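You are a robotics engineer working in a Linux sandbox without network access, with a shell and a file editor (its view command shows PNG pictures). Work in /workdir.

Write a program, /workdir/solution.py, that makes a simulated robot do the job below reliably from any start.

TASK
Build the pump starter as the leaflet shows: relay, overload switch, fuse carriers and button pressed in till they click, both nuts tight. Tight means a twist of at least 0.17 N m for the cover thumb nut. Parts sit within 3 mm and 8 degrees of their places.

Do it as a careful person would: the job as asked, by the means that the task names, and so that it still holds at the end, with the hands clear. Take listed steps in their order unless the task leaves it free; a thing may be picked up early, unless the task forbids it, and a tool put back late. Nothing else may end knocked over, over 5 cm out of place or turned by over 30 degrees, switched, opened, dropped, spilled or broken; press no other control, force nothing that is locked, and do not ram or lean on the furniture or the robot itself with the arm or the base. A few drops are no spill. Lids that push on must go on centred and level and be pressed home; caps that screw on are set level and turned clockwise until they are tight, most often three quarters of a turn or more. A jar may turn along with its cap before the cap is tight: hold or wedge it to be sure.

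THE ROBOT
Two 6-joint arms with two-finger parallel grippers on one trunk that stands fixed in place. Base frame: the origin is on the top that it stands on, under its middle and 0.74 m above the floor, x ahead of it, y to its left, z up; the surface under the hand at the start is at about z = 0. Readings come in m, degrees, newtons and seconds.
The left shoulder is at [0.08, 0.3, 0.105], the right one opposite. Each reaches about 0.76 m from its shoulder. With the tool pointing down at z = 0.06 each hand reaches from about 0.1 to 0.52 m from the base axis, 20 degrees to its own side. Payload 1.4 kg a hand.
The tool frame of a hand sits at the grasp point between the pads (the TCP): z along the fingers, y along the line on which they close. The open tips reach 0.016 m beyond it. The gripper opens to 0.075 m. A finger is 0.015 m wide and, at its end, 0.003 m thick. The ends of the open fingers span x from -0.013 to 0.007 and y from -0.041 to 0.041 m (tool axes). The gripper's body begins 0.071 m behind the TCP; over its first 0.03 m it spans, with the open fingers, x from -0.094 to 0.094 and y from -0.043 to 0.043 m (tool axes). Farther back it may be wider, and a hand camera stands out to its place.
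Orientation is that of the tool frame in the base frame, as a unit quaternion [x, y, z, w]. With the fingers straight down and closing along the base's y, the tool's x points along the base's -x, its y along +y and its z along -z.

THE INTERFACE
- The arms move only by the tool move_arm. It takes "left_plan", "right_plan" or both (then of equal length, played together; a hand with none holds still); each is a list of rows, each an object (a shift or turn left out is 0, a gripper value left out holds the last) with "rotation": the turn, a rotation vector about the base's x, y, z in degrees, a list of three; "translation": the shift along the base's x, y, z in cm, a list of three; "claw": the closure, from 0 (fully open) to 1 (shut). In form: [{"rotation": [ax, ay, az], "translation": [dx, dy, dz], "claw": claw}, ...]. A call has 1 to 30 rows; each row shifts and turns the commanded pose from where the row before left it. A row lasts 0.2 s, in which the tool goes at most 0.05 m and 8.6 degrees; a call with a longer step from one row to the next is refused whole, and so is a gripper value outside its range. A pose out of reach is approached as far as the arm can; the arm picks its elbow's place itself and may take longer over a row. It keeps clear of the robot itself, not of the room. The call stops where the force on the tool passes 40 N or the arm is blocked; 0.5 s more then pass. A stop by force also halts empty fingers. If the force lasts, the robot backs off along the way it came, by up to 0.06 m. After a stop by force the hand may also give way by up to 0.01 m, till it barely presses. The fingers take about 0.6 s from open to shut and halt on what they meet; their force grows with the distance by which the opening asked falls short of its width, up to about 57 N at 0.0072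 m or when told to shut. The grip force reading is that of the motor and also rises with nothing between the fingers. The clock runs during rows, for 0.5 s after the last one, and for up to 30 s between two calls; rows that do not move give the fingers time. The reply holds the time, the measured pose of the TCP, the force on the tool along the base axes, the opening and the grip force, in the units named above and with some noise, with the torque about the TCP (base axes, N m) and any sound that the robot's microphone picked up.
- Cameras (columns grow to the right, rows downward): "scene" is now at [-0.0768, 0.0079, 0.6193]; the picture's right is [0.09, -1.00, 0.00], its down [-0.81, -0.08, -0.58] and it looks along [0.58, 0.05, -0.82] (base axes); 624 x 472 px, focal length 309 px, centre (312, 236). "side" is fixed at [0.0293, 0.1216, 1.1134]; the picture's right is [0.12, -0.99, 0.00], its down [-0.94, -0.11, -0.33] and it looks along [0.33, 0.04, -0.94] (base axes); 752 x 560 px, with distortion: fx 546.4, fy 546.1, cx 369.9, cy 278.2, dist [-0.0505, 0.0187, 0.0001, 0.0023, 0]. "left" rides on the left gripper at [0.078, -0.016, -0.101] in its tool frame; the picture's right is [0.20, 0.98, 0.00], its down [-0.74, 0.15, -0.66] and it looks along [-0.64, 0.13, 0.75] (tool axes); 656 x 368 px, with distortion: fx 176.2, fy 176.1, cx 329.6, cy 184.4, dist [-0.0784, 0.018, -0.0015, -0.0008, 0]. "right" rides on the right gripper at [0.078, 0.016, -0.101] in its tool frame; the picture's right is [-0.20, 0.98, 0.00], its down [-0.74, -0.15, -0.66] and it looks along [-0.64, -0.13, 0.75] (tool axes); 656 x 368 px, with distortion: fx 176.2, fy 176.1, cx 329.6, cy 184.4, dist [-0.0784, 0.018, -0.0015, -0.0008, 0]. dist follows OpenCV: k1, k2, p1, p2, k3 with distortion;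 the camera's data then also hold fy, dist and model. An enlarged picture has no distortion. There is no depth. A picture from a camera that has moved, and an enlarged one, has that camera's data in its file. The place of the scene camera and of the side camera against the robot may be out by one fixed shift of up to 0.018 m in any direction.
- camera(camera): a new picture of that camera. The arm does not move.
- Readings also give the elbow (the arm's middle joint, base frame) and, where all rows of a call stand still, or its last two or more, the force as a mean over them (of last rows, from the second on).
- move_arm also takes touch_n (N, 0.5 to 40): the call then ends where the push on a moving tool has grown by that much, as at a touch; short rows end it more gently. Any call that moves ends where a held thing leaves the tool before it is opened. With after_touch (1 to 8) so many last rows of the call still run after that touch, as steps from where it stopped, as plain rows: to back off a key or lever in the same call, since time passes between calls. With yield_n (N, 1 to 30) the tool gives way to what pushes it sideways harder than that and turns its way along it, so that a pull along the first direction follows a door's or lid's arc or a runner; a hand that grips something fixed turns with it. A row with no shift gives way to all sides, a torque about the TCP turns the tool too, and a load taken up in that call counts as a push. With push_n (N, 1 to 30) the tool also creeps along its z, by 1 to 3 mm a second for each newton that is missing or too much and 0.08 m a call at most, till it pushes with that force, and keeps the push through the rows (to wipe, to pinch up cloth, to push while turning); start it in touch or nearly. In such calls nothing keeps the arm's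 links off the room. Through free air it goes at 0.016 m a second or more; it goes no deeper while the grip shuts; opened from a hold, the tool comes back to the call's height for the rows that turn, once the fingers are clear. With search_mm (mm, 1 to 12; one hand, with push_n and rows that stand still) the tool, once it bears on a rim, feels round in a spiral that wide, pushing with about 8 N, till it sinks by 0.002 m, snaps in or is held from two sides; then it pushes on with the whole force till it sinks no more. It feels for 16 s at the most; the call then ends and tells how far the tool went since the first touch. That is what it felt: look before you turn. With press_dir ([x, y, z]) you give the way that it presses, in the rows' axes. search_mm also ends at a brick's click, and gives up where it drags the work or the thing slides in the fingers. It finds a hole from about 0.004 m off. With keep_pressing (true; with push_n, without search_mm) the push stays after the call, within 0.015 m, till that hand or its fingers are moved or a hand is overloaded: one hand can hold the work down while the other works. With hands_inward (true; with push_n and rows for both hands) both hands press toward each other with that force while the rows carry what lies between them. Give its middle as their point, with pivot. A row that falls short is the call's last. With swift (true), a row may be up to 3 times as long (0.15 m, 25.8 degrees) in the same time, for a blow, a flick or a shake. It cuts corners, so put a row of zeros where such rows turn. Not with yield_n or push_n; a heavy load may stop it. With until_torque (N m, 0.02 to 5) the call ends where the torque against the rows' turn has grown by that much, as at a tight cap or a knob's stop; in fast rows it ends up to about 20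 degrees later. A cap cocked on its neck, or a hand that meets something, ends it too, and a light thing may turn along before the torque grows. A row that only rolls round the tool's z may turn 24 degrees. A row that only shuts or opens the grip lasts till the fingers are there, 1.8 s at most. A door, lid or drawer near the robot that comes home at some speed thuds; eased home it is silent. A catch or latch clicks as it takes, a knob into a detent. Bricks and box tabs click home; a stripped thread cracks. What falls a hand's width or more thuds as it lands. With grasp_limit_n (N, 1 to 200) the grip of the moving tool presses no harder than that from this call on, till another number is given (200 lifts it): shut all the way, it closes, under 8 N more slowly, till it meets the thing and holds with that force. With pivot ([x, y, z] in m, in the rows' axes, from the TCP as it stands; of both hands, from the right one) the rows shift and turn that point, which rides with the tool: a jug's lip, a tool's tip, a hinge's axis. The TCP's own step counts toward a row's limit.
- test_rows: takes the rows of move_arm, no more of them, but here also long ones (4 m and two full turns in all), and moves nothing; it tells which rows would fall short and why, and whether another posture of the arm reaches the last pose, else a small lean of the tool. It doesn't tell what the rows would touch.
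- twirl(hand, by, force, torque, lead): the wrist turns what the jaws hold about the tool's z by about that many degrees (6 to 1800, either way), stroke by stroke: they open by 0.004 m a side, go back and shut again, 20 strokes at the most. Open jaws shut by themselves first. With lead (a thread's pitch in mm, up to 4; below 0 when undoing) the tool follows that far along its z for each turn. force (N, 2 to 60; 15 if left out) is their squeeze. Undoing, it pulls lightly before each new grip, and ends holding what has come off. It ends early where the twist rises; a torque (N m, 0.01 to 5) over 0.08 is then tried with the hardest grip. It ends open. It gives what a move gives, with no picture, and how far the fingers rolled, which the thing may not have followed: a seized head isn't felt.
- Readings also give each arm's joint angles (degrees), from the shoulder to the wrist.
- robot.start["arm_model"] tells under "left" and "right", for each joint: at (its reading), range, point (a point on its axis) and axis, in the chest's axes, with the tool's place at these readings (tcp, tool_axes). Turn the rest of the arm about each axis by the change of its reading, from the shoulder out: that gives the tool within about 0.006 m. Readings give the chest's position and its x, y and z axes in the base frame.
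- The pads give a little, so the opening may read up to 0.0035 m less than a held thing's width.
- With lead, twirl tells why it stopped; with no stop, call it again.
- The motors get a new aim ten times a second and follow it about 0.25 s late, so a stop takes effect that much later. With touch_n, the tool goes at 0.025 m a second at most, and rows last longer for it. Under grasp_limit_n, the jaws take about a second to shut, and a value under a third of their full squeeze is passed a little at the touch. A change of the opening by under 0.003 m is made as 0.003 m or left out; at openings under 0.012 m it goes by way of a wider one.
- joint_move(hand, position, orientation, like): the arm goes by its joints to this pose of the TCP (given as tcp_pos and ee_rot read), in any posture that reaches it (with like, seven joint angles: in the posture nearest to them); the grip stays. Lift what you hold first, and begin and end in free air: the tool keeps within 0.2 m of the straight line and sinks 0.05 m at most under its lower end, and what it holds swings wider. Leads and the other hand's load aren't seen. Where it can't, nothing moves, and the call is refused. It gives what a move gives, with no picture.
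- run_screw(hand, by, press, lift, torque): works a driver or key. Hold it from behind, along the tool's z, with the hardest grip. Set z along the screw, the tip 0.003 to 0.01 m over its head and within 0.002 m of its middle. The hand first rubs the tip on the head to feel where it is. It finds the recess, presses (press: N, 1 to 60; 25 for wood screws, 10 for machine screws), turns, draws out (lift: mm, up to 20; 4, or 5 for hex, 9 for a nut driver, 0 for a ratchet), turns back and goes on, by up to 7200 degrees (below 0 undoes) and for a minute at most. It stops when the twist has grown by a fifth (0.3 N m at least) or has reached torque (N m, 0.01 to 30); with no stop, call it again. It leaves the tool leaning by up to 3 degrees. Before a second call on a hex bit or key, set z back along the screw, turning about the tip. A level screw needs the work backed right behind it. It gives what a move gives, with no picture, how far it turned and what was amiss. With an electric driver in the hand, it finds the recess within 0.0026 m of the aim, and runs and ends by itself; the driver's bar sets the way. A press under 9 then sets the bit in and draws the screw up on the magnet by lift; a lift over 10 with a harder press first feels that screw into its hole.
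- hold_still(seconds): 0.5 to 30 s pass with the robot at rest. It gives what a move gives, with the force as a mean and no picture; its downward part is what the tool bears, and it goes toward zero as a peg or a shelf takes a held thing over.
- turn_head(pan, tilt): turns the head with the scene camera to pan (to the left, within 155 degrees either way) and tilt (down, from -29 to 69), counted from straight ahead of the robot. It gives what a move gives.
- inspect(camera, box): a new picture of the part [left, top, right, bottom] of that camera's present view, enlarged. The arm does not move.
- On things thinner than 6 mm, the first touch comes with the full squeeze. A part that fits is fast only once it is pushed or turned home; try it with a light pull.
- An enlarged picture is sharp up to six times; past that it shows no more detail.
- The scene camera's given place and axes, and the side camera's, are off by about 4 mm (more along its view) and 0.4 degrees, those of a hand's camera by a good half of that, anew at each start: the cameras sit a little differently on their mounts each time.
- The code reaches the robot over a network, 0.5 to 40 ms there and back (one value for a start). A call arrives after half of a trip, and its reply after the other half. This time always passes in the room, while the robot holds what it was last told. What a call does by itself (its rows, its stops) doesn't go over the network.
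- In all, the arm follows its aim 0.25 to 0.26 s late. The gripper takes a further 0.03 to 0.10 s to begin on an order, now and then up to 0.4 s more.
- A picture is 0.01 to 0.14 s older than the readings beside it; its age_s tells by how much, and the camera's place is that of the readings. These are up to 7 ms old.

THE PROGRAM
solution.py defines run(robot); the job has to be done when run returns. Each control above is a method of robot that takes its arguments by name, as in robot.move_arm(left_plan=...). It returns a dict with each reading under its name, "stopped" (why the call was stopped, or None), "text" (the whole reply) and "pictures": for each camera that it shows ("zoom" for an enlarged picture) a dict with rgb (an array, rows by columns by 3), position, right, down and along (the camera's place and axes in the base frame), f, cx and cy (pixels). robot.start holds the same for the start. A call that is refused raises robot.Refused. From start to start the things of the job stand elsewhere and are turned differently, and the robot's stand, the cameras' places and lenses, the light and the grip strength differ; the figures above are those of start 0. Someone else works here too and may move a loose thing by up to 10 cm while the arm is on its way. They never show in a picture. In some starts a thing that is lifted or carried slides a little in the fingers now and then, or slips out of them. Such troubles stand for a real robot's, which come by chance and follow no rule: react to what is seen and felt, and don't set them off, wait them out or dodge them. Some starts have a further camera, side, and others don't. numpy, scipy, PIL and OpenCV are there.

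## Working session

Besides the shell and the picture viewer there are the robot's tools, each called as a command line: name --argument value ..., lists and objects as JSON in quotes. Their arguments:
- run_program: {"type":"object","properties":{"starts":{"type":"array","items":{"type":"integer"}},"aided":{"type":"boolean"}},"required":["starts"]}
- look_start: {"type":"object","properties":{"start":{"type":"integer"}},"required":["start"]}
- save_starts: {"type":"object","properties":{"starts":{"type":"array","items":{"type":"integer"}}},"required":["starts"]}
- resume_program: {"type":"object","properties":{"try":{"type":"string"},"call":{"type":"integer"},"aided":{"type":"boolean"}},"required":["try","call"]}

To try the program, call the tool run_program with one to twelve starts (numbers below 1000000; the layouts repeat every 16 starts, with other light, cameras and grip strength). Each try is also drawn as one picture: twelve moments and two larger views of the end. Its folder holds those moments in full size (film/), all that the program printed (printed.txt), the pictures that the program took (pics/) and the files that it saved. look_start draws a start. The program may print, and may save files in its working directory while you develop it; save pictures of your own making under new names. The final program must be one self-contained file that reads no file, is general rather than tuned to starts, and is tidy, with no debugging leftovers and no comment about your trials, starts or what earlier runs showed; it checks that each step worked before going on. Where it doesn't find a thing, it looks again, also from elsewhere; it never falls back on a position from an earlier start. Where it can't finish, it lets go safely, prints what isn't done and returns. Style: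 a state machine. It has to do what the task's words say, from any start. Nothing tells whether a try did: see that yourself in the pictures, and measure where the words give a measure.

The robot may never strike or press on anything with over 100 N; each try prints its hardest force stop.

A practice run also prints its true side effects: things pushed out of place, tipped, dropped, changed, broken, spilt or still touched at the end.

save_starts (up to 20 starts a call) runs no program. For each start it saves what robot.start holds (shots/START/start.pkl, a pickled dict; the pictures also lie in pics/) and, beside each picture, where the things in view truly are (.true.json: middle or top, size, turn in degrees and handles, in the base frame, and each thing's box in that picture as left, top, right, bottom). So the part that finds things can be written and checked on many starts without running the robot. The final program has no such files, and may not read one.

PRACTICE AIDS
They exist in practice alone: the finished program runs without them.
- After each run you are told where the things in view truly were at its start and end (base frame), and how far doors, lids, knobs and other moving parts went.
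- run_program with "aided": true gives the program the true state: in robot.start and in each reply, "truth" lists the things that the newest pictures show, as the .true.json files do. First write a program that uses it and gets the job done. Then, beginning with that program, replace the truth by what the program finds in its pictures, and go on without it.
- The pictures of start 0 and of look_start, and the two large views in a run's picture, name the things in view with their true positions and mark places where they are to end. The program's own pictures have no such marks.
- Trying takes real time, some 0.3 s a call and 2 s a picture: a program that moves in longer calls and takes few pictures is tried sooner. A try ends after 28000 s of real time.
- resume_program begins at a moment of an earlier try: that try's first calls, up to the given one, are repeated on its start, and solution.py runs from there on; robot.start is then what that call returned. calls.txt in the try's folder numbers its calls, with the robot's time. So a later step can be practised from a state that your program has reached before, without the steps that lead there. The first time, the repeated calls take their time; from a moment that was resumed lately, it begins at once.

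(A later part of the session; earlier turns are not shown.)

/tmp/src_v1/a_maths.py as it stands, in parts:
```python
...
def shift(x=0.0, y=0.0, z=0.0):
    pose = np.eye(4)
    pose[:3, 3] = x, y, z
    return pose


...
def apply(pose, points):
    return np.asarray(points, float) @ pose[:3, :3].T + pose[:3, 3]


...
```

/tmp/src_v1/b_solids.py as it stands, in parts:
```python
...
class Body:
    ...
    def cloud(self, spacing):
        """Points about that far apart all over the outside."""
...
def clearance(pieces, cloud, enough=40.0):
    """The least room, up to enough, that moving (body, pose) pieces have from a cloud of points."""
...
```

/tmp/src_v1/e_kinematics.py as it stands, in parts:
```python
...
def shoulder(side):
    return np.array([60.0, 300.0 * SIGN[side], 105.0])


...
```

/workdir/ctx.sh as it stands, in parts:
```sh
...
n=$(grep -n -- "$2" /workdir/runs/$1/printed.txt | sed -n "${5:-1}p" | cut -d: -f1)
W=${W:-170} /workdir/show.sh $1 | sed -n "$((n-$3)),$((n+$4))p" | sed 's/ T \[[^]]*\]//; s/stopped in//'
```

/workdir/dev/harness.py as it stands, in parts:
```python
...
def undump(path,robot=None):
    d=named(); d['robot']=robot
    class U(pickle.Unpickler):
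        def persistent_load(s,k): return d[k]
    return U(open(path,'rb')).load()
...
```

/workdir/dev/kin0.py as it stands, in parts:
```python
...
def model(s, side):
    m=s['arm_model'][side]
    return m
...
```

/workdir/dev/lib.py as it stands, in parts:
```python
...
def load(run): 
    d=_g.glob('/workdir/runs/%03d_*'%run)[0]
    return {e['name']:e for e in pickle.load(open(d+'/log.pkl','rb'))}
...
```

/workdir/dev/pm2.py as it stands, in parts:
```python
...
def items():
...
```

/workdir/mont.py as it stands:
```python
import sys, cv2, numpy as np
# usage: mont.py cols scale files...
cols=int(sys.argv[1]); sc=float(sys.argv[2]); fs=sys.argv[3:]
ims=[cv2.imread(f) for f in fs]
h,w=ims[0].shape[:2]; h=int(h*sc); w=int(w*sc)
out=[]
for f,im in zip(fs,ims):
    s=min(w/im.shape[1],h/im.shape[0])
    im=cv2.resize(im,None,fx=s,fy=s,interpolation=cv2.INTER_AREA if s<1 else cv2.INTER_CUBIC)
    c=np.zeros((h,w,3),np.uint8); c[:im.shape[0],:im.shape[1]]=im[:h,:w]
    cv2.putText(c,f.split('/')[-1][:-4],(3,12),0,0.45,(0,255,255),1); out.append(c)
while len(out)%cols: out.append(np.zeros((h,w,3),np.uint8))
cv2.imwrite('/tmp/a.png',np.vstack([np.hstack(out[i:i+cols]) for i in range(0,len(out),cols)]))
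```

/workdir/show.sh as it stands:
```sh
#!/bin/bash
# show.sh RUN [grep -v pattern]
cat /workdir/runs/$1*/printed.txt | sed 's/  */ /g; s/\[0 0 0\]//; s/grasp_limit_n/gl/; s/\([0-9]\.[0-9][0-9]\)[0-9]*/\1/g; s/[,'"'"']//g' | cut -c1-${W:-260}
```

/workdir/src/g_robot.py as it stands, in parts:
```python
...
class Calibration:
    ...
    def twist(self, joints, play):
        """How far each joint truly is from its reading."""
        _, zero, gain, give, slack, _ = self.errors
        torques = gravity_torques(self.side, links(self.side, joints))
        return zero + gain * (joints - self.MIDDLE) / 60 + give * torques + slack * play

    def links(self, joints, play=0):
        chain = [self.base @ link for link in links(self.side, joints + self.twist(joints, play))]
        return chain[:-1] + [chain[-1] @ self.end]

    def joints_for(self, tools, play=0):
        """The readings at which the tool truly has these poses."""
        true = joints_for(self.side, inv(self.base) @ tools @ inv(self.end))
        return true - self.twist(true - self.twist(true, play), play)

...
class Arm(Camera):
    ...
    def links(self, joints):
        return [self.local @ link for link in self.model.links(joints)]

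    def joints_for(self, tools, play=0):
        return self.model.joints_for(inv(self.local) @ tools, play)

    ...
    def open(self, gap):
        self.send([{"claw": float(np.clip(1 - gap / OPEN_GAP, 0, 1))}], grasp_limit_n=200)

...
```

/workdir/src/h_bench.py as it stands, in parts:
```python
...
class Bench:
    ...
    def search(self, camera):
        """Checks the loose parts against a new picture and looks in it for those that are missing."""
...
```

View /tmp/a.png

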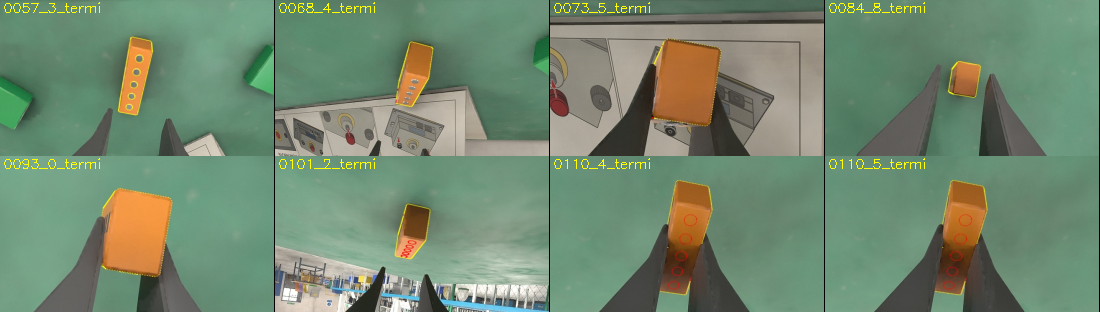

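```bash
cd /workdir && cat src/f_search.py src/d_vision.py
```

```text
# --------------------------------------------------------------------------------------------
# Finding things in a picture
# --------------------------------------------------------------------------------------------

COLOUR_ANGLES = np.radians([245, 84, 62, 28])


def mat_tone(view):
    """The tone of the mat, which fills much of a whole picture."""
    tones = view.tones[::4, ::4].reshape(-1, 3)
    green = tones[(tones[:, 1] < -0.13) & (np.abs(tones[:, 2]) < 0.12)]
    return np.median(green, 0) if len(green) > 200 else tone(MAT)


def hues(tones, mat):
    """Which of the hues each tone is nearest to."""
    table = np.vstack([mat[1:], mat[1:] + (-0.1, 0.07), mat[1:] * 0.15,
                       0.42 * np.c_[np.cos(COLOUR_ANGLES), np.sin(COLOUR_ANGLES)]])
    colour = tones[..., 1:] * 0.5 / np.maximum(norm(tones[..., 1:], axis=-1, keepdims=True), 0.5)
    found = (colour @ table.T - (table ** 2).sum(1) / 2).argmax(-1)
    return np.where((found == MAT_HUE) & (tones[..., 0] < mat[0] - 0.6), NO_HUE, found)


def pixel_grid(low, high, step):
    u, v = np.meshgrid(*(np.arange(a, b, step, dtype=np.float32) for a, b in zip(low, high)))
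    return np.stack([u, v], -1)


def hue_picture(view, scene):
    """The hue of each pixel; -1 where a known thing is in the way."""
    found = hues(view.tones, view.mat)
    grid = pixel_grid((0, 0), view.size, 2)
    hidden = np.isfinite(view.render(grid.reshape(-1, 2), scene)[0]).reshape(grid.shape[:2])
    hidden = cv2.resize(cv2.dilate(hidden.astype(np.uint8), np.ones((2, 2))), None, fx=2, fy=2)
    found[hidden[:view.size[1], :view.size[0]] > 0] = -1
    return found


def from_above(view, image, height, outside):
    """A picture's values on a level grid over the bench, and the grid's points."""
    flat = pixel_grid((-60, -840), (780, 840), 3)
    points = np.dstack([flat, np.full(flat.shape[:2], height)])
    pixels = view.project(points)
    values = cv2.remap(image.astype(np.float32), *np.float32(pixels).transpose(2, 0, 1), cv2.INTER_NEAREST)
    return np.where(view.shows(pixels, 1) & (view.depth(points) > 30), values, outside), points


def spots(view, hue_of, kind, most=5):
    """Places with a patch of the kind's hue and size, the likeliest first."""
    height, size = kind.patch
    like = hue_of == kind.hue
    if kind.hue == NO_HUE:
        like &= (view.tones[..., 0] > view.mat[0] + 0.1) == (kind is CAPACITOR)
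    like, points = from_above(view, like, height, 0.0)
    score = cv2.GaussianBlur(like, (0, 0), size / 5) - cv2.GaussianBlur(like, (0, 0), size / 1.7)
    width = 2 * int(size / 3) + 1
    peaks = (score == cv2.dilate(score, np.ones((width, width)))) & (score > 0.1)
    return points[peaks][np.argsort(-score[peaks])][:most]


def agreement(view, kind, pose, others):
    """The share of a thing's picture that has the right hue; not a number if it is hidden.

    One face of a coloured thing may be lost in glare.
    """
    outline = view.project(apply(pose, kind.body.points))
    low, high = np.maximum(outline.min(0), 0), np.minimum(outline.max(0), view.size)
    pixels = pixel_grid(low, high, max(1.0, (high - low).max() / 50)).reshape(-1, 2)
    if not len(pixels) or view.depth(pose[:3, 3]) < 30:
        return np.nan
    depth, colour = view.render(pixels, [(kind.body, pose)])
    own = (depth < view.render(pixels, others)[0]) & np.isfinite(colour[:, 0])
    if own.sum() < max(40, 0.2 * np.isfinite(depth).sum()):
        return np.nan
    right = hues(view.sample(pixels[own][None])[0], view.mat) == hues(tone(colour[own]), tone(MAT))
    faces = np.unique(colour[own, 1].round(), return_inverse=True)[1]
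    rest = faces != np.bincount(faces, ~right).argmax()
    return max(right.mean(), 0.85 * right[rest].mean() if kind.hue != NO_HUE and rest.mean() > 0.12 else 0)


def mark_evidence(view, kind, pose, others):
    """From -1 to 1, how surely the label or knob is at the top of this pose and not at its foot."""
    evidence = 0.0
    for sign, end in ((1, pose), (-1, pose @ rx(180))):
        sight = view.pose[:3, 3] - apply(end, Z * kind.half[2])
        facing = 0.7 if kind is OVERLOAD else sight @ end[:3, 2] / norm(sight)
        breadth = facing * view.focal[0] / norm(sight)
        edges = Edges(view, kind.mark, end, others) if facing > 0.24 and breadth > 0.6 else ()
        if len(edges) > 5:
            matched = assign(*edges.candidates(3), np.zeros(len(edges)), 1.0)[1].mean()
            evidence += sign * np.clip((matched - 0.45) / 0.25, -1, 1) * min(1, len(edges) / 25, breadth / 1.2)
    return np.clip(evidence, -1, 1)


def oriented(part, view, pose, others):
    """The pose, turned end for end if what has been seen of the part's label or knob says so."""
    if part.kind.marked:
        belief = part.belief + mark_evidence(view, part.kind, pose, others)
        part.belief = min(abs(belief), 1.4)
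        return pose @ rx(180) if belief < 0 else pose
    return pose


def on_mat(pose, doubt=8.0):
    """The freedoms of a thing that lies on the mat."""
    return freedoms(shift(*pose[:3, 3]), (doubt, doubt, 0.7), (0, 0, doubt))


def judge(view, kind, found, others):
    """One number for how good a fit is; above 0.6 or so it is the thing."""
    return found.score * min(1.0, np.nan_to_num(agreement(view, kind, found.pose, others)) + 0.25)


def settled(kind, pose):
    """The pose in which a thing rests on the mat on the side that is lowest in this pose."""
    axis = np.abs(pose[2, :3]).argmax()
    up = pose[:3, axis] * np.sign(pose[2, axis])
    if kind.round and axis < 2:
        up = Z - pose[:3, 2] * pose[2, 2]
    return shift(z=kind.half[axis] - pose[2, 3]) @ aligned(pose, up, Z)


def squared(kind, grip):
    """The pose in the tool's frame that a thing takes when the pads close on it."""
    if kind.round or kind is COVER:
        grip = aligned(grip, grip[:3, 2], grip[:3, 2] * (1, 0, 1))
        return shift(y=-apply(grip, Z * kind.handle[1])[1]) @ grip
    axis = np.abs(grip[1, :3]).argmax()
    return shift(y=-grip[1, 3]) @ aligned(grip, grip[:3, axis], Y * np.sign(grip[1, axis]))


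def refit(view, part, pose, twists, others, reach=4.0):
    """The merit and pose of a part that is within reach of a pose."""
    kind, scale = part.kind, view.focal[0] / view.depth(pose[:3, 3])
    found = fit([view], kind.outline, pose, twists, others, [int(scale * size) + 3 for size in (reach, reach / 3, 0)])
    if kind.marked and judge(view, kind, found, others) > 0.45:
        pose = oriented(part, view, found.pose, others)
        if pose is not found.pose:
            found = fit([view], kind.outline, pose, twists, others, (4, 3))
    return judge(view, kind, found, others), found.pose


def recognise(view, kind, spot, others, rests):
    """The best way for a thing of this kind to lie near the spot: merit and pose."""
    scale = view.focal[0] / view.depth(spot)
    reach, guesses = int(scale * (10 + kind.radius / 5)), []
    for rest in rests:
        upright = abs(rest[2, 2]) > 0.9
        count = 1 if kind.round and upright else 36 if kind is HOUSING or not upright else 18
        for yaw in 10 * np.arange(count):
            pose = shift(*spot[:2]) @ rz(yaw) @ rest
            pixels, score = slide(view, kind.body, pose, reach, others)
            pose[:3, 3] = view.on_level([view.project(pose[:3, 3]) + pixels], pose[2, 3])[0]
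            guesses.append((score, pose))
    best = 0.0, None
    for _, pose in sorted(guesses, key=lambda guess: -guess[0])[:5]:
        found = fit([view], kind.body, pose, on_mat(pose), others, (int(3 + scale * kind.radius / 9), 5, 3))
        for option in [found] + ([fit([view], kind.body, found.pose @ rx(180), on_mat(pose), others, (4, 3))]
                                 if kind.marked else []):
            merit = judge(view, kind, option, others)
            if merit > best[0] and abs(option.pose[2, 2] - pose[2, 2]) < 0.5:
                best = merit, option.pose
    return best


def find_leaflet(view, hue_of, housing):
    """The leaflet's pose, from where its lower part stands out against the mat."""
    across = np.linspace(-195, 195, 9)
    paper = [(x, rise * 0.58, rise) for x in across for rise in (15, 60)]
    round_it = [(x, -15, 0) for x in across] + [(x, y, y * 1.7) for x in (-228, 228) for y in (3, 10, 20)]
    signs = np.r_[np.full(len(paper), -1), np.ones(len(round_it))]
    on_the_mat = np.where(hue_of < 0, 0, np.where(hue_of == MAT_HUE, 1, -1))
    places = np.insert(pixel_grid((-400, 60), (400, 500), 10).reshape(-1, 2), 2, 0, 1)
    best = 0.0, None
    for yaw in range(-45, 46, 3):
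        pixels = view.project(apply(housing, places[:, None] + apply(rz(yaw), paper + round_it)))
        scores = (view.sample(pixels, on_the_mat.astype(np.float32)) * view.shows(pixels) * signs).mean(1)
        if scores.max() > best[0]:
            best = scores.max(), housing @ shift(*places[scores.argmax()]) @ rz(yaw)
    return best
# --------------------------------------------------------------------------------------------
# Pictures, and fitting models to them
# --------------------------------------------------------------------------------------------

MAT = np.array([75.0, 135, 108])
INDEPENDENT_EDGES = 200
OPPONENT = np.array([[0.33, 0.34, 0.33], [0.7, -0.7, 0.0], [0.4, 0.4, -0.8]], np.float32)


def tone(rgb):
    """Log brightness and two log colour ratios: edges in them don't depend on the light."""
    return np.log(np.asarray(rgb, np.float32) + 20) @ OPPONENT.T


def picture_pose(picture):
    return frame(picture["right"], picture["down"], picture["along"],
                 np.asarray(picture["position"]) * 1000)


class View:
    """A picture without distortion, and the pose that its camera is believed to have."""

    def __init__(self, picture, mat=None):
        self.rgb = np.asarray(picture["rgb"])
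        self.given = self.pose = picture_pose(picture)
        self.focal = np.array([picture["f"], picture.get("fy", picture["f"])], float)
        self.centre = np.array([picture["cx"], picture["cy"]], float) - 0.5
        self.size = np.array(self.rgb.shape[1::-1])
        if picture.get("dist") is not None:
            lens = np.r_[np.c_[np.diag(self.focal), self.centre], [Z]]
            self.rgb = cv2.undistort(self.rgb, lens, np.asarray(picture["dist"], float))
        self.colours = cv2.GaussianBlur(self.rgb.astype(np.float32), (0, 0), 0.8)
        self.tones = tone(self.colours)
        self.mat = mat_tone(self) if mat is None else mat
        self.blurred = {}

    def project(self, points):
        local = apply(inv(self.pose), points)
        return local[..., :2] / np.maximum(local[..., 2:], 1.0) * self.focal + self.centre

    def rays(self, pixels):
        """Directions through these pixels, one unit deep."""
        flat = (np.asarray(pixels, float) - self.centre) / self.focal
        return np.c_[flat, np.ones(len(flat))] @ self.pose[:3, :3].T

    def on_level(self, pixels, height):
        rays = self.rays(pixels)
        return self.pose[:3, 3] + rays * (height - self.pose[2, 3]) / np.minimum(rays[:, 2:], -0.02)

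    def depth(self, points):
        return (np.asarray(points) - self.pose[:3, 3]) @ self.pose[:3, 2]

    def shows(self, pixels, margin=3):
        return ((pixels > margin) & (pixels < self.size - 1 - margin)).all(-1)

    def among(self, scene):
        """Those of a scene's (body, pose) that may be in the picture."""
        def inside(body, pose):
            points = apply(pose, body.points)
            pixels = self.project(points)
            return self.depth(points).max() > 0 and (pixels.max(0) > 0).all() and (pixels.min(0) < self.size).all()

        return [piece for piece in scene if inside(*piece)]

    def sample(self, pixels, image=None):
        pixels = np.asarray(pixels, np.float32)
        return cv2.remap(self.tones if image is None else image, pixels[..., 0], pixels[..., 1],
                         cv2.INTER_LINEAR, borderMode=cv2.BORDER_REPLICATE)

    def render(self, pixels, scene):
        """The depth and expected colour at these pixels; scene is a list of (body, pose)."""
        rays = self.rays(pixels)
        depth = np.full(len(rays), np.inf)
        colour = np.tile(MAT, (len(rays), 1))
        for body, pose in scene:
            outline = self.project(apply(pose, body.points))
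            lows = np.minimum.reduceat(outline, body.starts[:-1])
            highs = np.maximum.reduceat(outline, body.starts[:-1])
            near = np.flatnonzero(((pixels >= lows.min(0)) & (pixels <= highs.max(0))).all(1))
            origin, local = apply(inv(pose), self.pose[:3, 3]), rays[near] @ pose[:3, :3]
            u, v = pixels[near].T
            for solid, low, high in zip(body.solids, lows, highs):
                inside = np.flatnonzero((u >= low[0]) & (u <= high[0]) & (v >= low[1]) & (v <= high[1]))
                if len(inside):
                    reach, face = solid.entry(origin, local[inside])
                    hit = reach < depth[near[inside]]
                    where = near[inside[hit]]
                    depth[where] = reach[hit]
                    up = solid.planes[face[hit], :3] @ pose[2, :3]
                    shade = 0.75 + body.relief * (np.maximum(up, -0.4)[:, None] - 0.3)
                    colour[where] = np.nan if solid.colour is None else solid.colour * shade
        return depth, colour


class Edges:
    """The edges of a body that a view should show, with the change of tone across each."""

    def __init__(self, view, body, pose, others=()):
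        sight = apply(inv(pose), view.pose[:3, 3]) - body.samples
        left, right = ((face * sight).sum(1) > 0 for face in body.faces)
        creased = (body.faces[0] * body.faces[1]).sum(1) < 0.9
        points = apply(pose, body.samples)
        pixels, depth = view.project(points), view.depth(points)
        index = np.flatnonzero(((left != right) | (left & creased)) & view.shows(pixels) & (depth > 20))
        points, pixels, depth = points[index], pixels[index], depth[index]
        along = view.project(points + 0.1 * body.tangents[index] @ pose[:3, :3].T) - pixels
        across = np.c_[-along[:, 1], along[:, 0]] / (norm(along, axis=1, keepdims=True) + 1e-9)
        probes = np.vstack([pixels + side * across for side in (-0.1, 0.1, -1.5, 1.5)])
        reach, colour = view.render(probes, [(body, pose), *others])
        reach, tones = reach.reshape(4, -1), tone(colour).reshape(4, -1, 3)
        change = tones[3] - tones[2]
        contrast = norm(np.nan_to_num(change), axis=1)
        seen = (reach[:2] > depth - 0.2 - depth / view.focal[0]).any(0)
        keep = seen & (contrast > 0.16) & (np.nan_to_num((tones[1] - tones[0]) * change).sum(1) > 0.01)
        self.view, self.index = view, index[keep]
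        self.points, self.pixels, self.across = points[keep], pixels[keep], across[keep]
        self.change, self.contrast = change[keep] / contrast[keep, None], contrast[keep]

    def __len__(self):
        return len(self.index)

    def profiles(self, reach):
        """How well the picture matches each edge, for each whole-pixel offset across it.

        Where the hue changes, it doesn't matter which side is the lighter one.
        """
        steps = np.arange(-reach - 1, reach + 2)[None, :, None]
        line = self.pixels[:, None] + steps * self.across[:, None]
        along = (self.across[:, ::-1] * (1.5, -1.5))[:, None]
        colours = sum(self.view.sample(line + side * along, self.view.colours) for side in (-1, 0, 1)) / 3
        change = (colours[:, 2:] - colours[:, :-2]) / (colours.mean(1, keepdims=True) + 20) @ OPPONENT.T
        light, hue = change[..., 0], (change[..., 1:] * self.change[:, None, 1:]).sum(2)
        vivid = norm(self.change[:, 1:], axis=1, keepdims=True)
        lighter_or_darker = np.clip(0.6 * np.abs(light) * vivid, 0, 1.2 * np.maximum(hue, 0))
        return np.where((vivid > 0.5) & (vivid * self.contrast[:, None] > 0.14),
                        (hue + lighter_or_darker) / np.maximum(vivid, 0.5), hue + light * self.change[:, :1])

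    def candidates(self, reach):
        """The offsets of the peaks across each edge, and how much each is like the edge."""
        match = self.profiles(reach + 1)
        before, here, after = match[:, :-2], match[:, 1:-1], match[:, 2:]
        peak = (here > before) & (here >= after) & (here > 0.03)
        fine = 0.5 * (before - after) / np.minimum(before - 2 * here + after, -1e-6)
        likeness = np.where(peak, here / (0.25 * self.contrast[:, None] + 0.03), 0)
        likeness = np.minimum(likeness, 2.0) ** 2
        best = np.argsort(-likeness, axis=1)[:, :6]
        offsets = np.arange(-reach, reach + 1) + np.clip(fine, -0.5, 0.5)
        return np.take_along_axis(offsets, best, 1), np.take_along_axis(likeness, best, 1)

    def slopes(self, twists):
        """Pixels of movement across each edge for one unit of each twist."""
        moved = [self.points + 0.01 * (np.cross(t[:3], self.points) + t[3:]) for t in twists]
        return np.column_stack([((self.view.project(m) - self.pixels) * self.across).sum(1) * 100
                                for m in moved])


def assign(offsets, likeness, expected, blur):
    """Softly pairs each edge with the peaks near where it is expected: offset and certainty."""
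    odds = likeness * np.exp(-0.5 * ((offsets - expected[:, None]) / blur) ** 2)
    total = odds.sum(1)
    return (odds * offsets).sum(1) / (total + 1e-9), total / (total + 0.15)


class Fit:
    """Where a body was found: its pose, the share of its edges that match, and their number."""

    def __init__(self, pose, score=0.0, count=0):
        self.pose, self.score, self.count = pose, score, count


def fit(views, body, pose, twists, others=(), reaches=(16, 6, 3), attached=()):
    """Moves a body along the twists until its edges lie on those of the pictures.

    others stay where they are and only hide or back the body; attached (body, pose in the
    body's frame) do the same but move with it. reaches are the search widths in pixels.
    """
    twists = np.array(twists)
    amounts, result = np.zeros(len(twists)), Fit(pose)
    for reach in reaches:
        now = screw(amounts @ twists) @ pose
        scene = [*others, *((part, now @ place) for part, place in attached)]
        edges = [e for e in (Edges(view, body, now, scene) for view in views) if len(e)]
        if sum(map(len, edges)) < 12:
            return Fit(pose)
        offsets, likeness = map(np.vstack, zip(*(e.candidates(reach) for e in edges)))
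        slopes = np.vstack([e.slopes(twists) for e in edges])
        step = np.zeros(len(twists))
        for blur in np.geomspace(0.6 * reach, max(0.8, 0.12 * reach), 10):
            target, certainty = assign(offsets, likeness, slopes @ step, blur)
            weights = certainty / (2 * blur ** 2) * min(1, INDEPENDENT_EDGES / len(offsets))
            information = slopes.T @ (weights[:, None] * slopes)
            step = np.linalg.solve(information + np.eye(len(twists)),
                                   slopes.T @ (weights * target) - amounts)
        amounts = amounts + step
        score = assign(offsets, likeness, slopes @ step, 0.8)[1].mean()
        result = Fit(screw(amounts @ twists) @ pose, score, len(offsets))
    return result


def slide(view, body, pose, reach, others=()):
    """The shift in pixels, up to reach, at which the picture best matches the body's edges."""
    edges = Edges(view, body, pose, others)
    if len(edges) < 12:
        return np.zeros(2), 0.0
    stride = max(1, round(reach / 14))
    if stride not in view.blurred:
        view.blurred[stride] = cv2.GaussianBlur(view.tones, (0, 0), 0.6 * stride)
    tones = view.blurred[stride]
    some = slice(None, None, max(1, len(edges) // 350))
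    grid = np.arange(-reach, reach + 1, stride)
    shifts = np.array(list(itertools.product(grid, grid)))
    middle = edges.pixels[some, None] + shifts
    span = edges.across[some, None] * (0.6 * stride + 0.6)
    change = view.sample(middle + span, tones) - view.sample(middle - span, tones)
    match = (change * edges.change[some, None]).sum(2) / (0.4 * edges.contrast[some, None] + 0.03)
    scores = np.clip(match, -0.5, 1).mean(0)
    return shifts[scores.argmax()].astype(float), float(scores.max())


def swing(view, point, pixels):
    """The turn about the camera that moves a point by so many pixels in the picture."""
    before = point - view.pose[:3, 3]
    after = view.rays([view.project(point) + pixels])[0]
    axis = np.cross(before, after)
    about = shift(*view.pose[:3, 3])
    return about @ turn(axis / (norm(axis) + 1e-12) * angle_between(before, after)) @ inv(about)
```

```bash
cd /workdir && W=165 ./show.sh 031_start20 | sed -n '533,556p;586,621p' | sed 's/ T \[[^]]*\]//; s/stopped in//'; grep -ho 'row [0-9]* ([a-z]* hand): .\{0,70\}' runs/031*/printed.txt | sed 's/row [0-9]* ([a-z]* hand)://; s/[0-9.]\+/N/g' | sort | uniq -c
```

```text
[429] 1285s CHOOSE grommet 
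Setback: there is no way to bring the grommet to its place
[429] 1288s RECOVER grommet 
 #430 r n1  [0.77] {gl: 200} -> t749 [262.3 -1.5 64.4] F [0.73 0.57 -0.79] g16.8/0 
 #431 r n6 [ 0.8 -1. 53.8] -> t751 [263.2 -2.7 121.5] F [-2.7 -2.1 -1.5] g16.8/0 
[433] 1295s CHOOSE grommet 
[433] 1295s APPROACH grommet right cost 12 final True tilt 12
 #434 r n1  [0.62] {gl: 200} -> t752 [263.7 -2.5 121.6] F [0.45 1.57 0.03] g27.6/0 
 #435 r n9 [-192.7 182.5 -32. ] -> t755 [ 68.9 178.4 92.7] F [0.3 -7.4 -1.4] g27.6/0 
 fit 0437_7_gromm 0.68 [-0.33 0.48 0.51 0.22 -0.01 0.9 ] 
[437] 1301s GRIP grommet 
 #438 r n2 [ 8.7 -0.2 -31.5] -> t756 [ 77. 177.7 72.4] F [0.4 14.4 3.8] g27.6/0 
 #439 r n5 [ -6.5 1.7 -38.4] -> t756 [ 76.7 177.6 72.3] F [-0.4 3.6 1.3] g27.6/0 
 #440 r n2 [ -3.1 1.8 -24.5] -> t757 [ 76.7 177.6 72.3] F [-0.7 4.3 0.2] g27.6/0 
 #441 r n2 [ -3.2 1.5 -26.9] -> t758 [ 76.7 177.6 72.3] F [-0.8 2.9 0.2] g27.6/0 
 #442 r n2 [ -3.2 1.5 -26.9] -> t759 [ 76.7 177.6 72.3] F [-0.4 4.7 0.3] g27.6/0 
 #443 r n2 [ -3.2 1.5 -26.9] -> t759 [ 76.8 177.6 72.3] F [0.0 3.3 0.4] g27.6/0 
 #444 r n1  [1.0] {gl: 25} -> t761 [ 77.9 177.1 71.8] F [-0.04 3.03 0.45] g0.0/37 
Setback: the fingers missed the grommet
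[444] 1308s RECOVER grommet 
 #445 r n1  [0.77] {gl: 200} -> t762 [ 77.6 177.2 71.8] F [-0.12 0.98 -0.14] g17.0/0 
 #446 r n6 [ 1.2 -1.4 53.8] -> t764 [ 79.6 176. 130.7] F [-1.3 -13.3 -5.2] g17.0/0 
[447] 1312s CHOOSE grommet 
[447] 1313s APPROACH grommet right cost 17 final True tilt 32
[472] 1344s RECOVER grommet 
 #473 r n1  [0.77] {gl: 200} -> t787 [ 75.2 178.4 74.3] F [0.01 -0.83 -0.62] g17.0/0 
 #474 r n6 [ 1.5 -1.4 53.7] -> t789 [ 76.3 179. 130.5] F [-1.0 -14.5 -5.8] g17.0/0 
[475] 1348s CHOOSE grommet 
[475] 1348s APPROACH grommet left cost 14 final True tilt 12
 #476 l n1  [0.62] {gl: 200} -> t790 [-141. 499.9 186.1] F [0.09 -0.08 -0.15] g27.8/0 
 #477 r n30 [ 210.5 -761.1 45.2] -> t797 [ 287. -581.7 171.3] F [1.8 -3.1 1.2] g17.0/0 
 #478 r n19 [-428.1 82.2 6.3] -> t801 [-140.1 -500.5 177.6] F [-1.8 -2.5 0.7] g17.0/0 
 #479 l n30 [ 300.6 -301.1 -86.8] -> t808 [159.9 199.5 98.3] F [1.4 -0.3 2.7] g27.8/0 
 #480 l n5 [-55.9 -17.8 -19.8] -> t810 [105.7 180.9 79.1] F [0.8 -0.6 2.3] g27.8/0 
 fit 0482_0_gromm 0.67 [ 0.69 0.08 0.99 0.4 0. -0.51] 
[482] 1369s GRIP grommet 
 #483 l n2 [ -5.4 0.4 -27.2] -> t811 [101.7 180.9 63.1] F [-1.0 -1.6 1.2] g27.8/0 
 #484 l n4 [ 1.4 0.3 -36.2] -> t811 [101.7 180.9 63.1] F [-0.4 -1.7 1.8] g27.8/0 
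 #485 l n2 [ 0.5 -0.2 -26.9] -> t812 [101.7 180.9 63.1] F [-1.0 -0.4 0.9] g27.8/0 
 #486 l n2 [ 0.5 -0.2 -26.9] -> t813 [101.7 181. 63.1] F [-0.7 -0.7 1.2] g27.8/0 
 #487 l n2 [ 0.5 -0.3 -26.9] -> t814 [101.7 181. 63.1] F [-0.5 -1.3 0.6] g27.8/0 
 #488 l n2 [ 0.5 -0.3 -26.9] -> t814 [101.7 181. 63.1] F [0.3 -0.3 0.9] g27.8/0 
 #489 l n1  [1.0] {gl: 25} -> t816 [101.4 180.4 62.8] F [0.02 -0.27 0.64] g0.0/0 
Setback: the fingers missed the grommet
[489] 1375s RECOVER grommet 
 #490 l n1  [0.77] {gl: 200} -> t817 [101. 180.4 62.8] F [0.28 -0.67 1.09] g17.0/0 
 #491 l n7 [ 1.7 1. 56.1] -> t819 [103.2 181.7 116.4] F [-0.1 1.1 -5.5] g17.0/0 
[492] 1379s CHOOSE grommet 
[492] 1380s APPROACH grommet left cost 20 final False tilt 0
 #493 l n1  [0.43] {gl: 200} -> t822 [103.2 182.2 116.3] F [-1.21 0.8 -1.97] g42.1/0 
 #494 l n15 [ -6.8 -1.6 -36.7] -> t826 [ 96.5 180.3 81.9] F [0.9 0.0 0.6] g42.1/0 
 fit 0496_1_gromm 0.88 [-0.22 0.72 1.73 0.6 -0.09 0.3 ] 
[496] 1389s GRIP grommet 
 #497 l n2 [ -1.4 -1.7 -29.9] -> t827 [ 96.2 177.7 51.8] F [-0.2 -2.2 1.6] g42.1/0 
 #498 l n4 [ 0.2 2.2 -23.9] -> t828 [ 94.3 179.8 28. ] F [0.7 4.7 -3.3] g42.1/0 
 #499 l n1 [ 2.3 -0.4 0.7] -> t829 [ 96.5 178.8 28.2] F [-0.6 2.9 -1.1] g42.1/0 
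 #500 l n1  [1.0] {gl: 25} -> t831 [ 97.2 179.1 28.3] F [0.01 0.03 -0.45] g25.3/24 
 #501 l n4 [ 0.3 -0.1 33.5] -> t832 [ 97.8 179.2 60.8] F [1.2 0.5 -1.3] g25.3/24 
 fit 0502_2_gromm 0.96 [ 0.03 -0.25 0.91 0.79 -0.05 -0.06] 
[502] 1396s CHOOSE grommet 
     29  the force on the tool changed by as much as was asked; the commanded p
      4  the held thing left the tool; the commanded pose is now the measured o
     12  the torque grew by the amount asked; the commanded pose is now the mea
```

```bash
cd /workdir/runs/031_start20/fits && ls | grep -E '^0(4[3-9])' | grep gromm | grep jpg | tr '\n' ' '; python /workdir/mont.py 3 0.55 0437*gromm.jpg 0451*gromm.jpg 0465*gromm.jpg 0482*gromm.jpg 0496*gromm.jpg $(ls 0502*gromm.jpg | head -1)
```

```text
0437_7_gromm.jpg 0451_8_gromm.jpg 0465_9_gromm.jpg 0482_0_gromm.jpg 0496_1_gromm.jpg 
```

View /tmp/a.png

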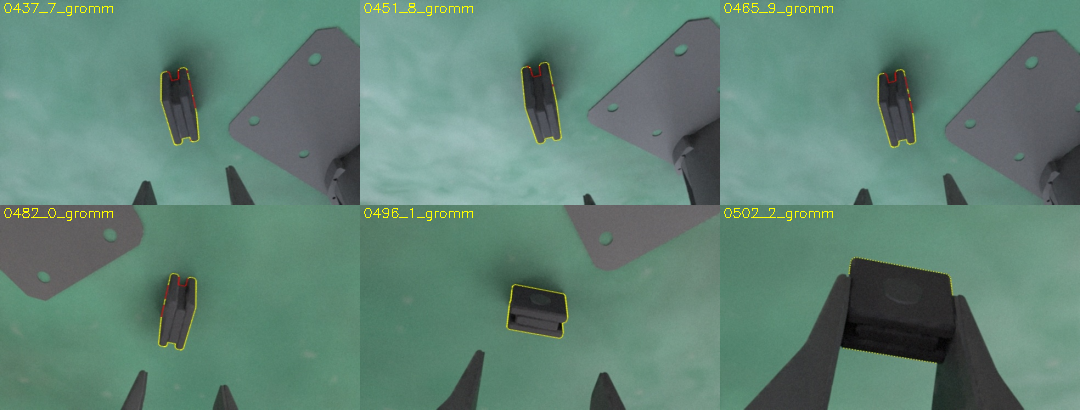

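```bash
cd /workdir && W=165 ./show.sh 031_start22 | sed -n '662,721p' | sed 's/ T \[[^]]*\]//; s/stopped in//' | grep -v 'hous'; W=165 ./show.sh 031_start20 | sed -n '522,532p' | sed 's/ T \[[^]]*\]//; s/stopped in//'
```

```text
[519] 1290s AIM fuse carrier [-0.12 -0.24 14.59 -0.05 -0.2 -0.39]
 fit 0521_1_fuse 0.82 [ 0.02 -0.16 0.47 0.14 0.25 0.08] 
[521] 1293s INSERT fuse carrier 
 #522 r n4 [-3.3 2.3 -3.9] -> t738 [251.5 137.6 54.9] F [1.3 4.5 1.7] g13.3/39 
 #523 r n3 [ 2.3 -1.7 -1.7] -> t739 [253.5 136.5 52.9] F [-0.2 -0.8 -0.1] g13.3/39 
 #524 r n8 [-2.4 0.3 -8.7] -> t742 [253.7 136.1 49. ] F [-3.0 -4.4 1.8] g13.3/39 
 #525 r n7 [ -1.2 0.3 -10.4] -> t744 [252.4 136.2 47.3] F [0.5 3.9 7.5] g13.3/39 
[525] 1303s CLICK fuse carrier [-0.31 -0.56 5.52 -0.63 -0.42 0.03]
 #526 r n30 [ 0. 0. -90.] {touch_n: 16} -> t748 [252. 135.5 42.5] F [-0.7 -1.3 0.9] g13.3/39  row 17 (right hand): the force on the to
[526] 1309s RELEASE fuse carrier [-0.85 -0.67 0.96 -2.8 -1.57 0.1 ]
 #527 r n1  [0.75] {gl: 200} -> t749 [252.1 135.5 42.3] F [-0.41 -0.95 0.08] g18.4/0 
[527] 1310s CHECK fuse carrier 
 #528 r n4 [ 2.6 -0.8 27.6] -> t750 [253.4 134.5 62.6] F [0.0 1.3 -1.2] g18.4/0 
 fit 0530_3_fuse 0.86 [ 0.63 0.9 0.28 -3.24 -5.72 -0.11] 
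The fuse carrier isnt down in its seat and is taken again.
 #531 r n5 [ -3.9 2.3 -22.2] -> t752 [250.9 136.7 42.3] F [0.0 3.8 0.6] g18.4/0 
 #532 r n1  [1.0] {gl: 45.0} -> t753 [251.4 134.9 42.6] F [0.77 3.13 0.57] g13.3/41 
[532] 1316s CLICK fuse carrier [-0.16 0.9 0.19 -3.24 -6.29 -0.07]
 #533 r n30 [ 0. 0. -90.] {touch_n: 16} -> t756 [251.6 133.6 42.2] F [0.3 -0.6 0.4] g13.3/40  row 13 (right hand): the force on the to
 #534 r n30 [ 0. 0. -90.] {touch_n: 24} -> t761 [251.1 132.8 42.6] F [0.5 -0.3 1.2] g13.3/41  row 20 (right hand): the force on the too
 #535 r n30 [ 0. 0. -90.] {touch_n: 30} -> t766 [250.6 132.4 43.5] F [-0.4 0.1 -0.1] g13.3/41  row 25 (right hand): the force on the 
 #536 r n6 [ 2.4 -0.5 11.4] -> t768 [251.6 132. 44.4] F [-0.5 -2.7 -5.0] g13.3/41 
[536] 1339s RELEASE fuse carrier [ -2.16 0.11 3.05 -8.08 -10.81 -1.12]
 #537 r n3 [ -0.8 -0.5 -13.7] -> t769 [250.6 132.6 43.6] F [-1.0 -1.8 2.7] g13.3/41 
 #538 r n1  [0.75] {gl: 200} -> t770 [251.8 133.3 43.7] F [-0.31 0.83 1.93] g18.4/0 
[538] 1341s CHECK fuse carrier 
 #539 r n4 [ 0.6 -0. 28. ] -> t771 [251.6 131.5 60. ] F [0.5 0.6 -0.4] g18.4/0 
 fit 0541_5_fuse 0.86 [-2.3 0.63 3.49 -5.38 -7.95 -0.39] 
The fuse carrier isnt down in its seat and is taken again.
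 #542 r n4 [ 0.9 -0. -18.5] -> t773 [253.2 131.6 48.6] F [-0.9 -2.6 -0.6] g18.4/0 
 #543 r n1 [-4.6 1.6 -5.1] -> t774 [251. 133. 44.5] F [-0.5 -2.5 0.6] g18.4/0 
 #544 r n1  [1.0] {gl: 45.0} -> t775 [250. 133.4 44.4] F [0.16 -2.11 0.74] g13.3/38 
[544] 1349s CLICK fuse carrier [-1.35 0.64 3.64 -5.4 -9.17 -0.08]
 #545 r n30 [ 0. 0. -90.] {touch_n: 16} -> t778 [250.8 132.6 43.5] F [0.3 0.2 -0.3] g13.3/38  row 12 (right hand): the force on the to
 #546 r n30 [ 0. 0. -90.] {touch_n: 24} -> t782 [250.4 132. 44.3] F [-0.4 -1.8 1.1] g13.3/39  row 19 (right hand): the force on the to
 #547 r n30 [ 0. 0. -90.] {touch_n: 30} -> t787 [250.3 131.1 46.2] F [-0.1 -0.2 1.5] g13.3/39  row 23 (right hand): the force on the 
[547] 1367s RETRY fuse carrier [ -3.1 -1.23 5.92 -13.34 -12.19 -0.61]
 #548 r n3 [ 2.4 -0.3 12.2] -> t788 [250.3 131.4 47.2] F [-0.8 -9.3 -3.8] g13.3/38 
[548] 1368s AIM fuse carrier [ -2.17 0.3 7.26 -12.16 -12.01 -0.56]
 fit 0550_7_fuse 0.87 [ 0.19 2. -0.34 4.22 0.06 -0.01] 
[550] 1371s INSERT fuse carrier 
 #551 r n5 [3.1 3.7 3.7] -> t790 [254.8 135.3 59.5] F [-0.6 -2.6 -0.7] g13.3/39 heard: pop
 #552 r n4 [-1.2 0.2 -4.5] -> t792 [252.1 136.4 55.4] F [-1.1 -3.5 1.5] g13.3/38 
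 #553 r n2 [ 1.1 -0.3 -1. ] -> t793 [254.6 135.9 55. ] F [-0.9 -1.7 0.0] g13.3/38 
 #554 r n3 [-3.7 1.3 0.4] -> t794 [252. 136.9 54.2] F [-0.7 -2.9 -1.1] g13.3/38 
 #555 r n9 [ 1.8 -1.3 -10. ] -> t796 [254.1 136.6 50.5] F [0.7 2.0 3.0] g13.3/38 
 #556 r n8 [ -1.9 0.3 -11.6] -> t798 [253.9 136.3 48.9] F [0.0 1.3 5.8] g13.3/38 
[556] 1385s CLICK fuse carrier [ 0.36 -0.62 6.08 -0.36 -0.98 0.07]
 #557 r n30 [ 0. 0. -90.] {touch_n: 16} -> t802 [252.8 136.1 43.3] F [-1.0 -0.3 0.4] g13.3/38  row 17 (right hand): the force on the to
[557] 1392s RELEASE fuse carrier [-0.25 -1.48 0.55 -3.63 -1.27 0.29]
 #558 r n1  [0.75] {gl: 200} -> t803 [252.9 136.1 43.2] F [-0.77 -2.2 -0.01] g18.4/0 
[558] 1393s CHECK fuse carrier 
 #559 r n4 [ 2.1 -0.6 27.5] -> t804 [254. 135.7 63.3] F [-0.2 0.0 -1.1] g18.4/0 
 fit 0561_9_fuse 0.75 [ 0.54 0.82 -0.09 -2.73 -1.09 0.29] 
The fuse carrier is in place.
[422] 1272s SEAT grommet [ 0.51 -0.2 9.58 -0.23 -0.71 0.29]
 #423 r n10 [ 0. -1.7 -14.8] -> t740 [259.5 -1.8 45.4] F [2.3 1.6 5.2] g11.7/23 
 #424 r n7 [ 0.9 -0.3 -11. ] -> t742 [260.5 -2.3 44.1] F [-0.3 -0.1 10.3] g11.7/22 
[424] 1278s RELEASE grommet [ 0.33 -0.52 1.08 -0.53 -1.14 0.26]
 #425 r n4 [ 2.2 -0.4 19.6] -> t743 [261. -3. 46.6] F [-2.7 -4.1 -0.4] g11.7/22 
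 #426 r n1  [0.77] {gl: 200} -> t744 [261.8 -2.3 46.8] F [-0.05 0.14 0.28] g16.8/0 
[426] 1280s CHECK grommet 
 #427 r n4 [-0.2 -0.4 24.3] -> t745 [262.4 -1.7 63.6] F [0.2 -1.0 -0.9] g16.8/0 
 fit 0428_5_hous 0.69 [ 0.53 -0.12 -0.01 0.03 -0.16 0.07] 1076
 fit 0429_6_gromm 0.62 [ 0.11 -0.48 2.41 0.25 -0.4 -0.46] 
The grommet is in place.
```

```bash
cd /workdir && for d in runs/030_* runs/031_*; do awk -v d=$(basename $d) '/RELEASE/{r=$0} /CHECK/{c=1} c&&/fit/&&!/hous|lid/{f=$0} /in place|again/{if(c) {sub(/.*RELEASE /,"",r); sub(/ *fit [0-9_]*/,"",f); print substr(d,10), r, f}; c=0}' $d/printed.txt; done | sed 's/  */ /g; s/\([0-9]\.[0-9]\)[0-9]/\1/g' | grep -E 'relay|overl|fuse|button' | sed 's/carrier //; s/switch //' | cut -c1-110
```

```text
2 relay [ 0.2 0.8 -0.9 -0.9 -0.4 0.1] relay 0.7 [ 0.1 0.1 1.2 -1.2 -0.8 0.1] 
2 overload [ 0.0 0.5 0.1 2.0 0.8 -0.0] overl 0.8 [-0.3 -0.1 1.5 -0.5 1.3 -0.1] 
2 fuse [-0.8 -0.4 0.4 1.0 1.1 0. ] fuse 0.7 [-0.1 -0.1 0.8 0.8 3.2 0.4] 
2 fuse [-0.0 -1.1 -0.3 0.8 0.4 -0.3] fuse 0.7 [ 0.9 -0.2 0.6 0.1 -1.0 0.1] 
2 button [ 0.4 0.5 -1.1 1.7 -1.8 0.1] butto 0.8 [ 0.3 0.1 -0.6 0.5 -0.6 0.3] 
5 relay [-0.3 0.7 0.7 1.6 -0.7 0.1 ] relay 0.7 [-0.0 -0.1 1.1 1.8 -0.9 0.1] 
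5 overload [-0.3 0.3 1.2 -0.4 0.7 -0.0] overl 0.7 [ 0.9 -1.6 -1.1 -0.1 -2.5 0.9] 
5 fuse [ 0.4 -0.3 0.8 0.5 -0.5 -0.2] fuse 0.6 [-1.6 1.2 -0.8 1.2 4.5 0.1] 
16 relay [ 0.1 -0.0 0.9 -1.3 -0.2 -0.0] relay 0.6 [-0.4 0.6 1.4 -1.3 0.6 -0.0] 
16 overload [ 0.0 0.7 0.9 -0.6 0.0 -0.0] overl 0.7 [ 0.9 -1.0 0.0 -0.0 -3.3 0.8] 
16 fuse [ 0.1 0.5 1.1 -0.7 -0.0 0.1] fuse 0.8 [-0.5 0.4 1.5 -0.8 1.5 -0.3] 
17 relay [ 0.1 -0.3 0.7 1.4 -0.7 -0.1] relay 0.7 [-0.4 -0.0 1.0 1.8 -0.7 -0.1] 
17 overload [ 0.4 -0.4 0.1 0.3 -0.4 -0.1] overl 0.8 [-0.9 1.7 -1.2 -0.1 1.7 0.6 ] 
17 fuse [ 0.9 -0.9 0.6 0.5 -0.6 -0.1] fuse 0.7 [-1.4 0.7 -0.1 0.7 4.5 -0.1 ] 
17 fuse [-1.2 -1.2 1. -2.7 -0.7 -0.2] fuse 0.8 [ 0.6 0.8 0.2 -2.3 -2.9 -0.0] 
17 button [-0.0 0.1 -0.4 -0.9 -2.4 0.0] butto 0.8 [ 0.6 0.2 -1.3 -0.2 0.1 -0.1] 
19 relay [ 0.3 -0.9 1.2 1.1 0.7 -0.0] relay 0.8 [-0.0 -0.1 1.4 0.7 1.4 -0.3] 
20 relay [-0.8 -0.9 0.6 1.5 1.6 0.0] relay 0.8 [ 0.9 0.3 0.6 1.8 -0.6 -0.5] 
20 overload [-0.1 0.7 0.8 -0.5 -0.2 0.1] overl 0.7 [ 0.5 0.6 2.0 0.5 -1.6 -0.1] 
20 fuse [ 0.4 0.6 0.0 -0.5 -1.8 -0.1] fuse 0.8 [-1.5 -1.0 -0.7 -0.7 2.8 -0.4] 
20 fuse [-0.9 0.2 1.1 -0.6 0.1 -0.2] fuse 0.7 [-0.1 -0.4 0.9 -2.8 1.5 -0.9] 
20 button [ 0.4 0.3 -1.4 2.1 -1.4 0.2 ] butto 0.8 [ 0.6 0.2 -1.2 -0.1 0.1 -0.1] 
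21 relay [ 0.5 -0.2 1.3 1.7 -0.5 -0.1] relay 0.8 [-0.9 0. 0.2 1.9 1.3 0.4] 
22 relay [-0.0 -0.4 0.7 0.6 -0.3 0.0] relay 0.8 [-0.5 0.0 0.7 1.1 1.0 0.5] 
22 overload [ 0.4 -0.0 1.0 0.0 -0.2 -0.0] overl 0.7 [-0.7 1. 0.0 -0.8 2.4 0.3] 
22 fuse [ 0.5 -0.3 0.6 0.2 -0.2 -0.1] fuse 0.8 [-1.0 0.6 -0.1 0.3 3.2 0.0] 
22 fuse [-0.8 -0.6 0.9 -2.8 -1.5 0.1 ] fuse 0.8 [ 0.6 0.9 0.2 -3.2 -5.7 -0.1] 
22 fuse [ -2.1 0.1 3.0 -8.0 -10.8 -1.1] fuse 0.8 [-2.3 0.6 3.4 -5.3 -7.9 -0.3] 
22 fuse [-0.2 -1.4 0.5 -3.6 -1.2 0.2] fuse 0.7 [ 0.5 0.8 -0.0 -2.7 -1.0 0.2] 
25 relay [-0.3 -0.3 0.8 2.0 -1.8 -0.0] relay 0.7 [-0.6 0.0 1.5 1.6 -2.2 0.3] 
27 relay [ 0.1 -0.5 0.9 1.0 0.3 0.0] relay 0.7 [ 0.3 -0.3 1.4 0.9 2.4 -0.2 ] 
27 overload [ 0.1 -0.9 0.9 0.6 -0.1 0.0] overl 0.8 [-0.2 0.2 0.8 0.0 0.9 0.1] 
```

```bash
cd /workdir/dev && export OMP_NUM_THREADS=1 OPENBLAS_NUM_THREADS=1 && cat > t11.py <<'P'
from harness import *
out=pickle.load(open('/workdir/runs/032_start3/out.pkl','rb'))
FC={s:b.cloud(12) for s,b in FINGERS.items()}; PC={s:b.cloud(12) for s,b in PALMS.items()}
print(len(FC[1]),len(PC['left']))
def own(side,j,gap):
    ch=links(side,j); t=ch[-1]
    f=np.vstack([apply(t@shift(0,s*gap/2,0),FC[s]) for s in FC]); p=apply(t,PC[side])
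    return [clearance([b],c,99)+b[0].berth for b in ((STAND,np.eye(4)),(LIMBS[1],ch[1])) for c in (f,p)]
R=[]
for poses,text,d in out:
    m=re.search(r'\(row (\d+): [^;]*; short by ([\d.]+) m',text)
    if not m: continue
    k=int(m.group(1))-3; s=float(m.group(2))*1000
    if k<1: continue
    p=poses[k].copy(); dirn=(poses[0]-poses[1])[:3,3]/8; p[:3,3]+=dirn*min(s,8)
    j=joints_for('left',p); R.append((norm(p[:2,3]-shoulder('left')[:2]),p[2,3],*j,*own('left',j,75),*own('left',j,25)))
R=np.array(R); np.set_printoptions(linewidth=200,suppress=True,precision=0)
for c in (slice(8,12),slice(12,16)):
    m=R[:,c].min(1); w=R[:,c].argmin(1); print(np.percentile(m,[0,5,25,50,75,90,95,99,100]))
    for k in range(4): print('  ',k,(w==k).sum(),np.percentile(m[w==k],[0,5,25,50,75,90,95,100]))
for run,call in (('031_start19',89),('031_start19',96),('031_start20',238),('031_start20',245),('031_start20',259),('031_start20',444),('031_start20',458),('031_start20',472),('031_start20',489),('031_start20',502),('031_start20',271)):
    job,name=undump(sorted(glob.glob('/workdir/runs/%s/st/%04d*.pkl'%(run,call)))[0]); a=job.arm; g=job.transfer.width+16
    print(run,call,name,a.side,a.joints,np.array(own(a.side,a.joints,g)),np.array(own(a.side,a.joints,75)),np.array(own(a.side,a.joints+a.model.twist(a.joints,0),g)))
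P
python t11.py
```

```text
117 438
[-21. -14.  -6.  -1.   4.   9.  15.  24.  39.]
   0 26 [-10.  -5.   2.  11.  16.  21.  24.  28.]
   1 4 [ 6.  7. 12. 15. 22. 32. 35. 39.]
   2 135 [-14.  -9.  -5.  -1.   3.   7.  11.  25.]
   3 142 [-21. -17.  -8.  -2.   3.   6.   8.  18.]
[-21. -13.  -2.   5.  16.  22.  25.  37.  40.]
   0 28 [-11.   4.  16.  24.  31.  37.  38.  40.]
   1 10 [ 6. 10. 17. 20. 22. 25. 27. 28.]
   2 72 [-4.  1. 12. 15. 19. 21. 22. 26.]
   3 197 [-21. -15.  -6.  -0.   6.  13.  18.  32.]
031_start19 89 grip left [ -7. -15. 137.  78.  76.  36.] [15. 20. -0. 18.] [ 3. 20. -6. 18.] [16. 20.  3. 18.]
031_start19 96 recover left [ -7. -15. 139.  77.  76.  36.] [12. 17. -2. 13.] [ -0.  17. -11.  13.] [13. 17. -1. 13.]
031_start20 238 grip left [ 68.   8. 126.  81. 103. -18.] [34. 67. 30.  9.] [33. 67. 26.  9.] [28. 60. 39. 12.]
031_start20 245 recover left [ 69.  16. 131.  74. 103. -16.] [12. 38. 29.  1.] [ 4. 38. 25.  1.] [14. 41. 39.  4.]
031_start20 259 recover left [ 31. -28. 145.  65.  91.  34.] [19. 18. -3.  5.] [14. 18. -9.  5.] [26. 24.  4. 11.]
031_start20 444 recover right [86. 45. 54. 69. 95. 40.] [ 16.  20. 109. 109.] [  2.  20. 109. 109.] [ 17.  15. 109. 109.]
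031_start20 458 recover right [ 92.  28.  84.  41. 110.  42.] [ 29.  37. 109. 109.] [ 20.  37. 109. 109.] [ 30.  30. 109. 109.]
031_start20 472 recover right [86. 45. 54. 69. 95. 40.] [ 12.  22. 109. 109.] [  5.  22. 109. 109.] [ 14.  17. 109. 109.]
031_start20 489 recover left [ 74. -33. 141.  67.  79. -58.] [25. 25. 19. 22.] [13. 25.  4. 22.] [26. 32. 26. 28.]
031_start20 502 choose left [ 65. -21. 137.  66.  91.  23.] [24. 24. 37.  8.] [25. 24. 31.  8.] [23. 28. 44.  9.]
031_start20 271 choose left [ 17.  11. 128.  79.  79.  16.] [30. 60. 30. 14.] [26. 60. 26. 14.] [38. 64. 40. 17.]
```

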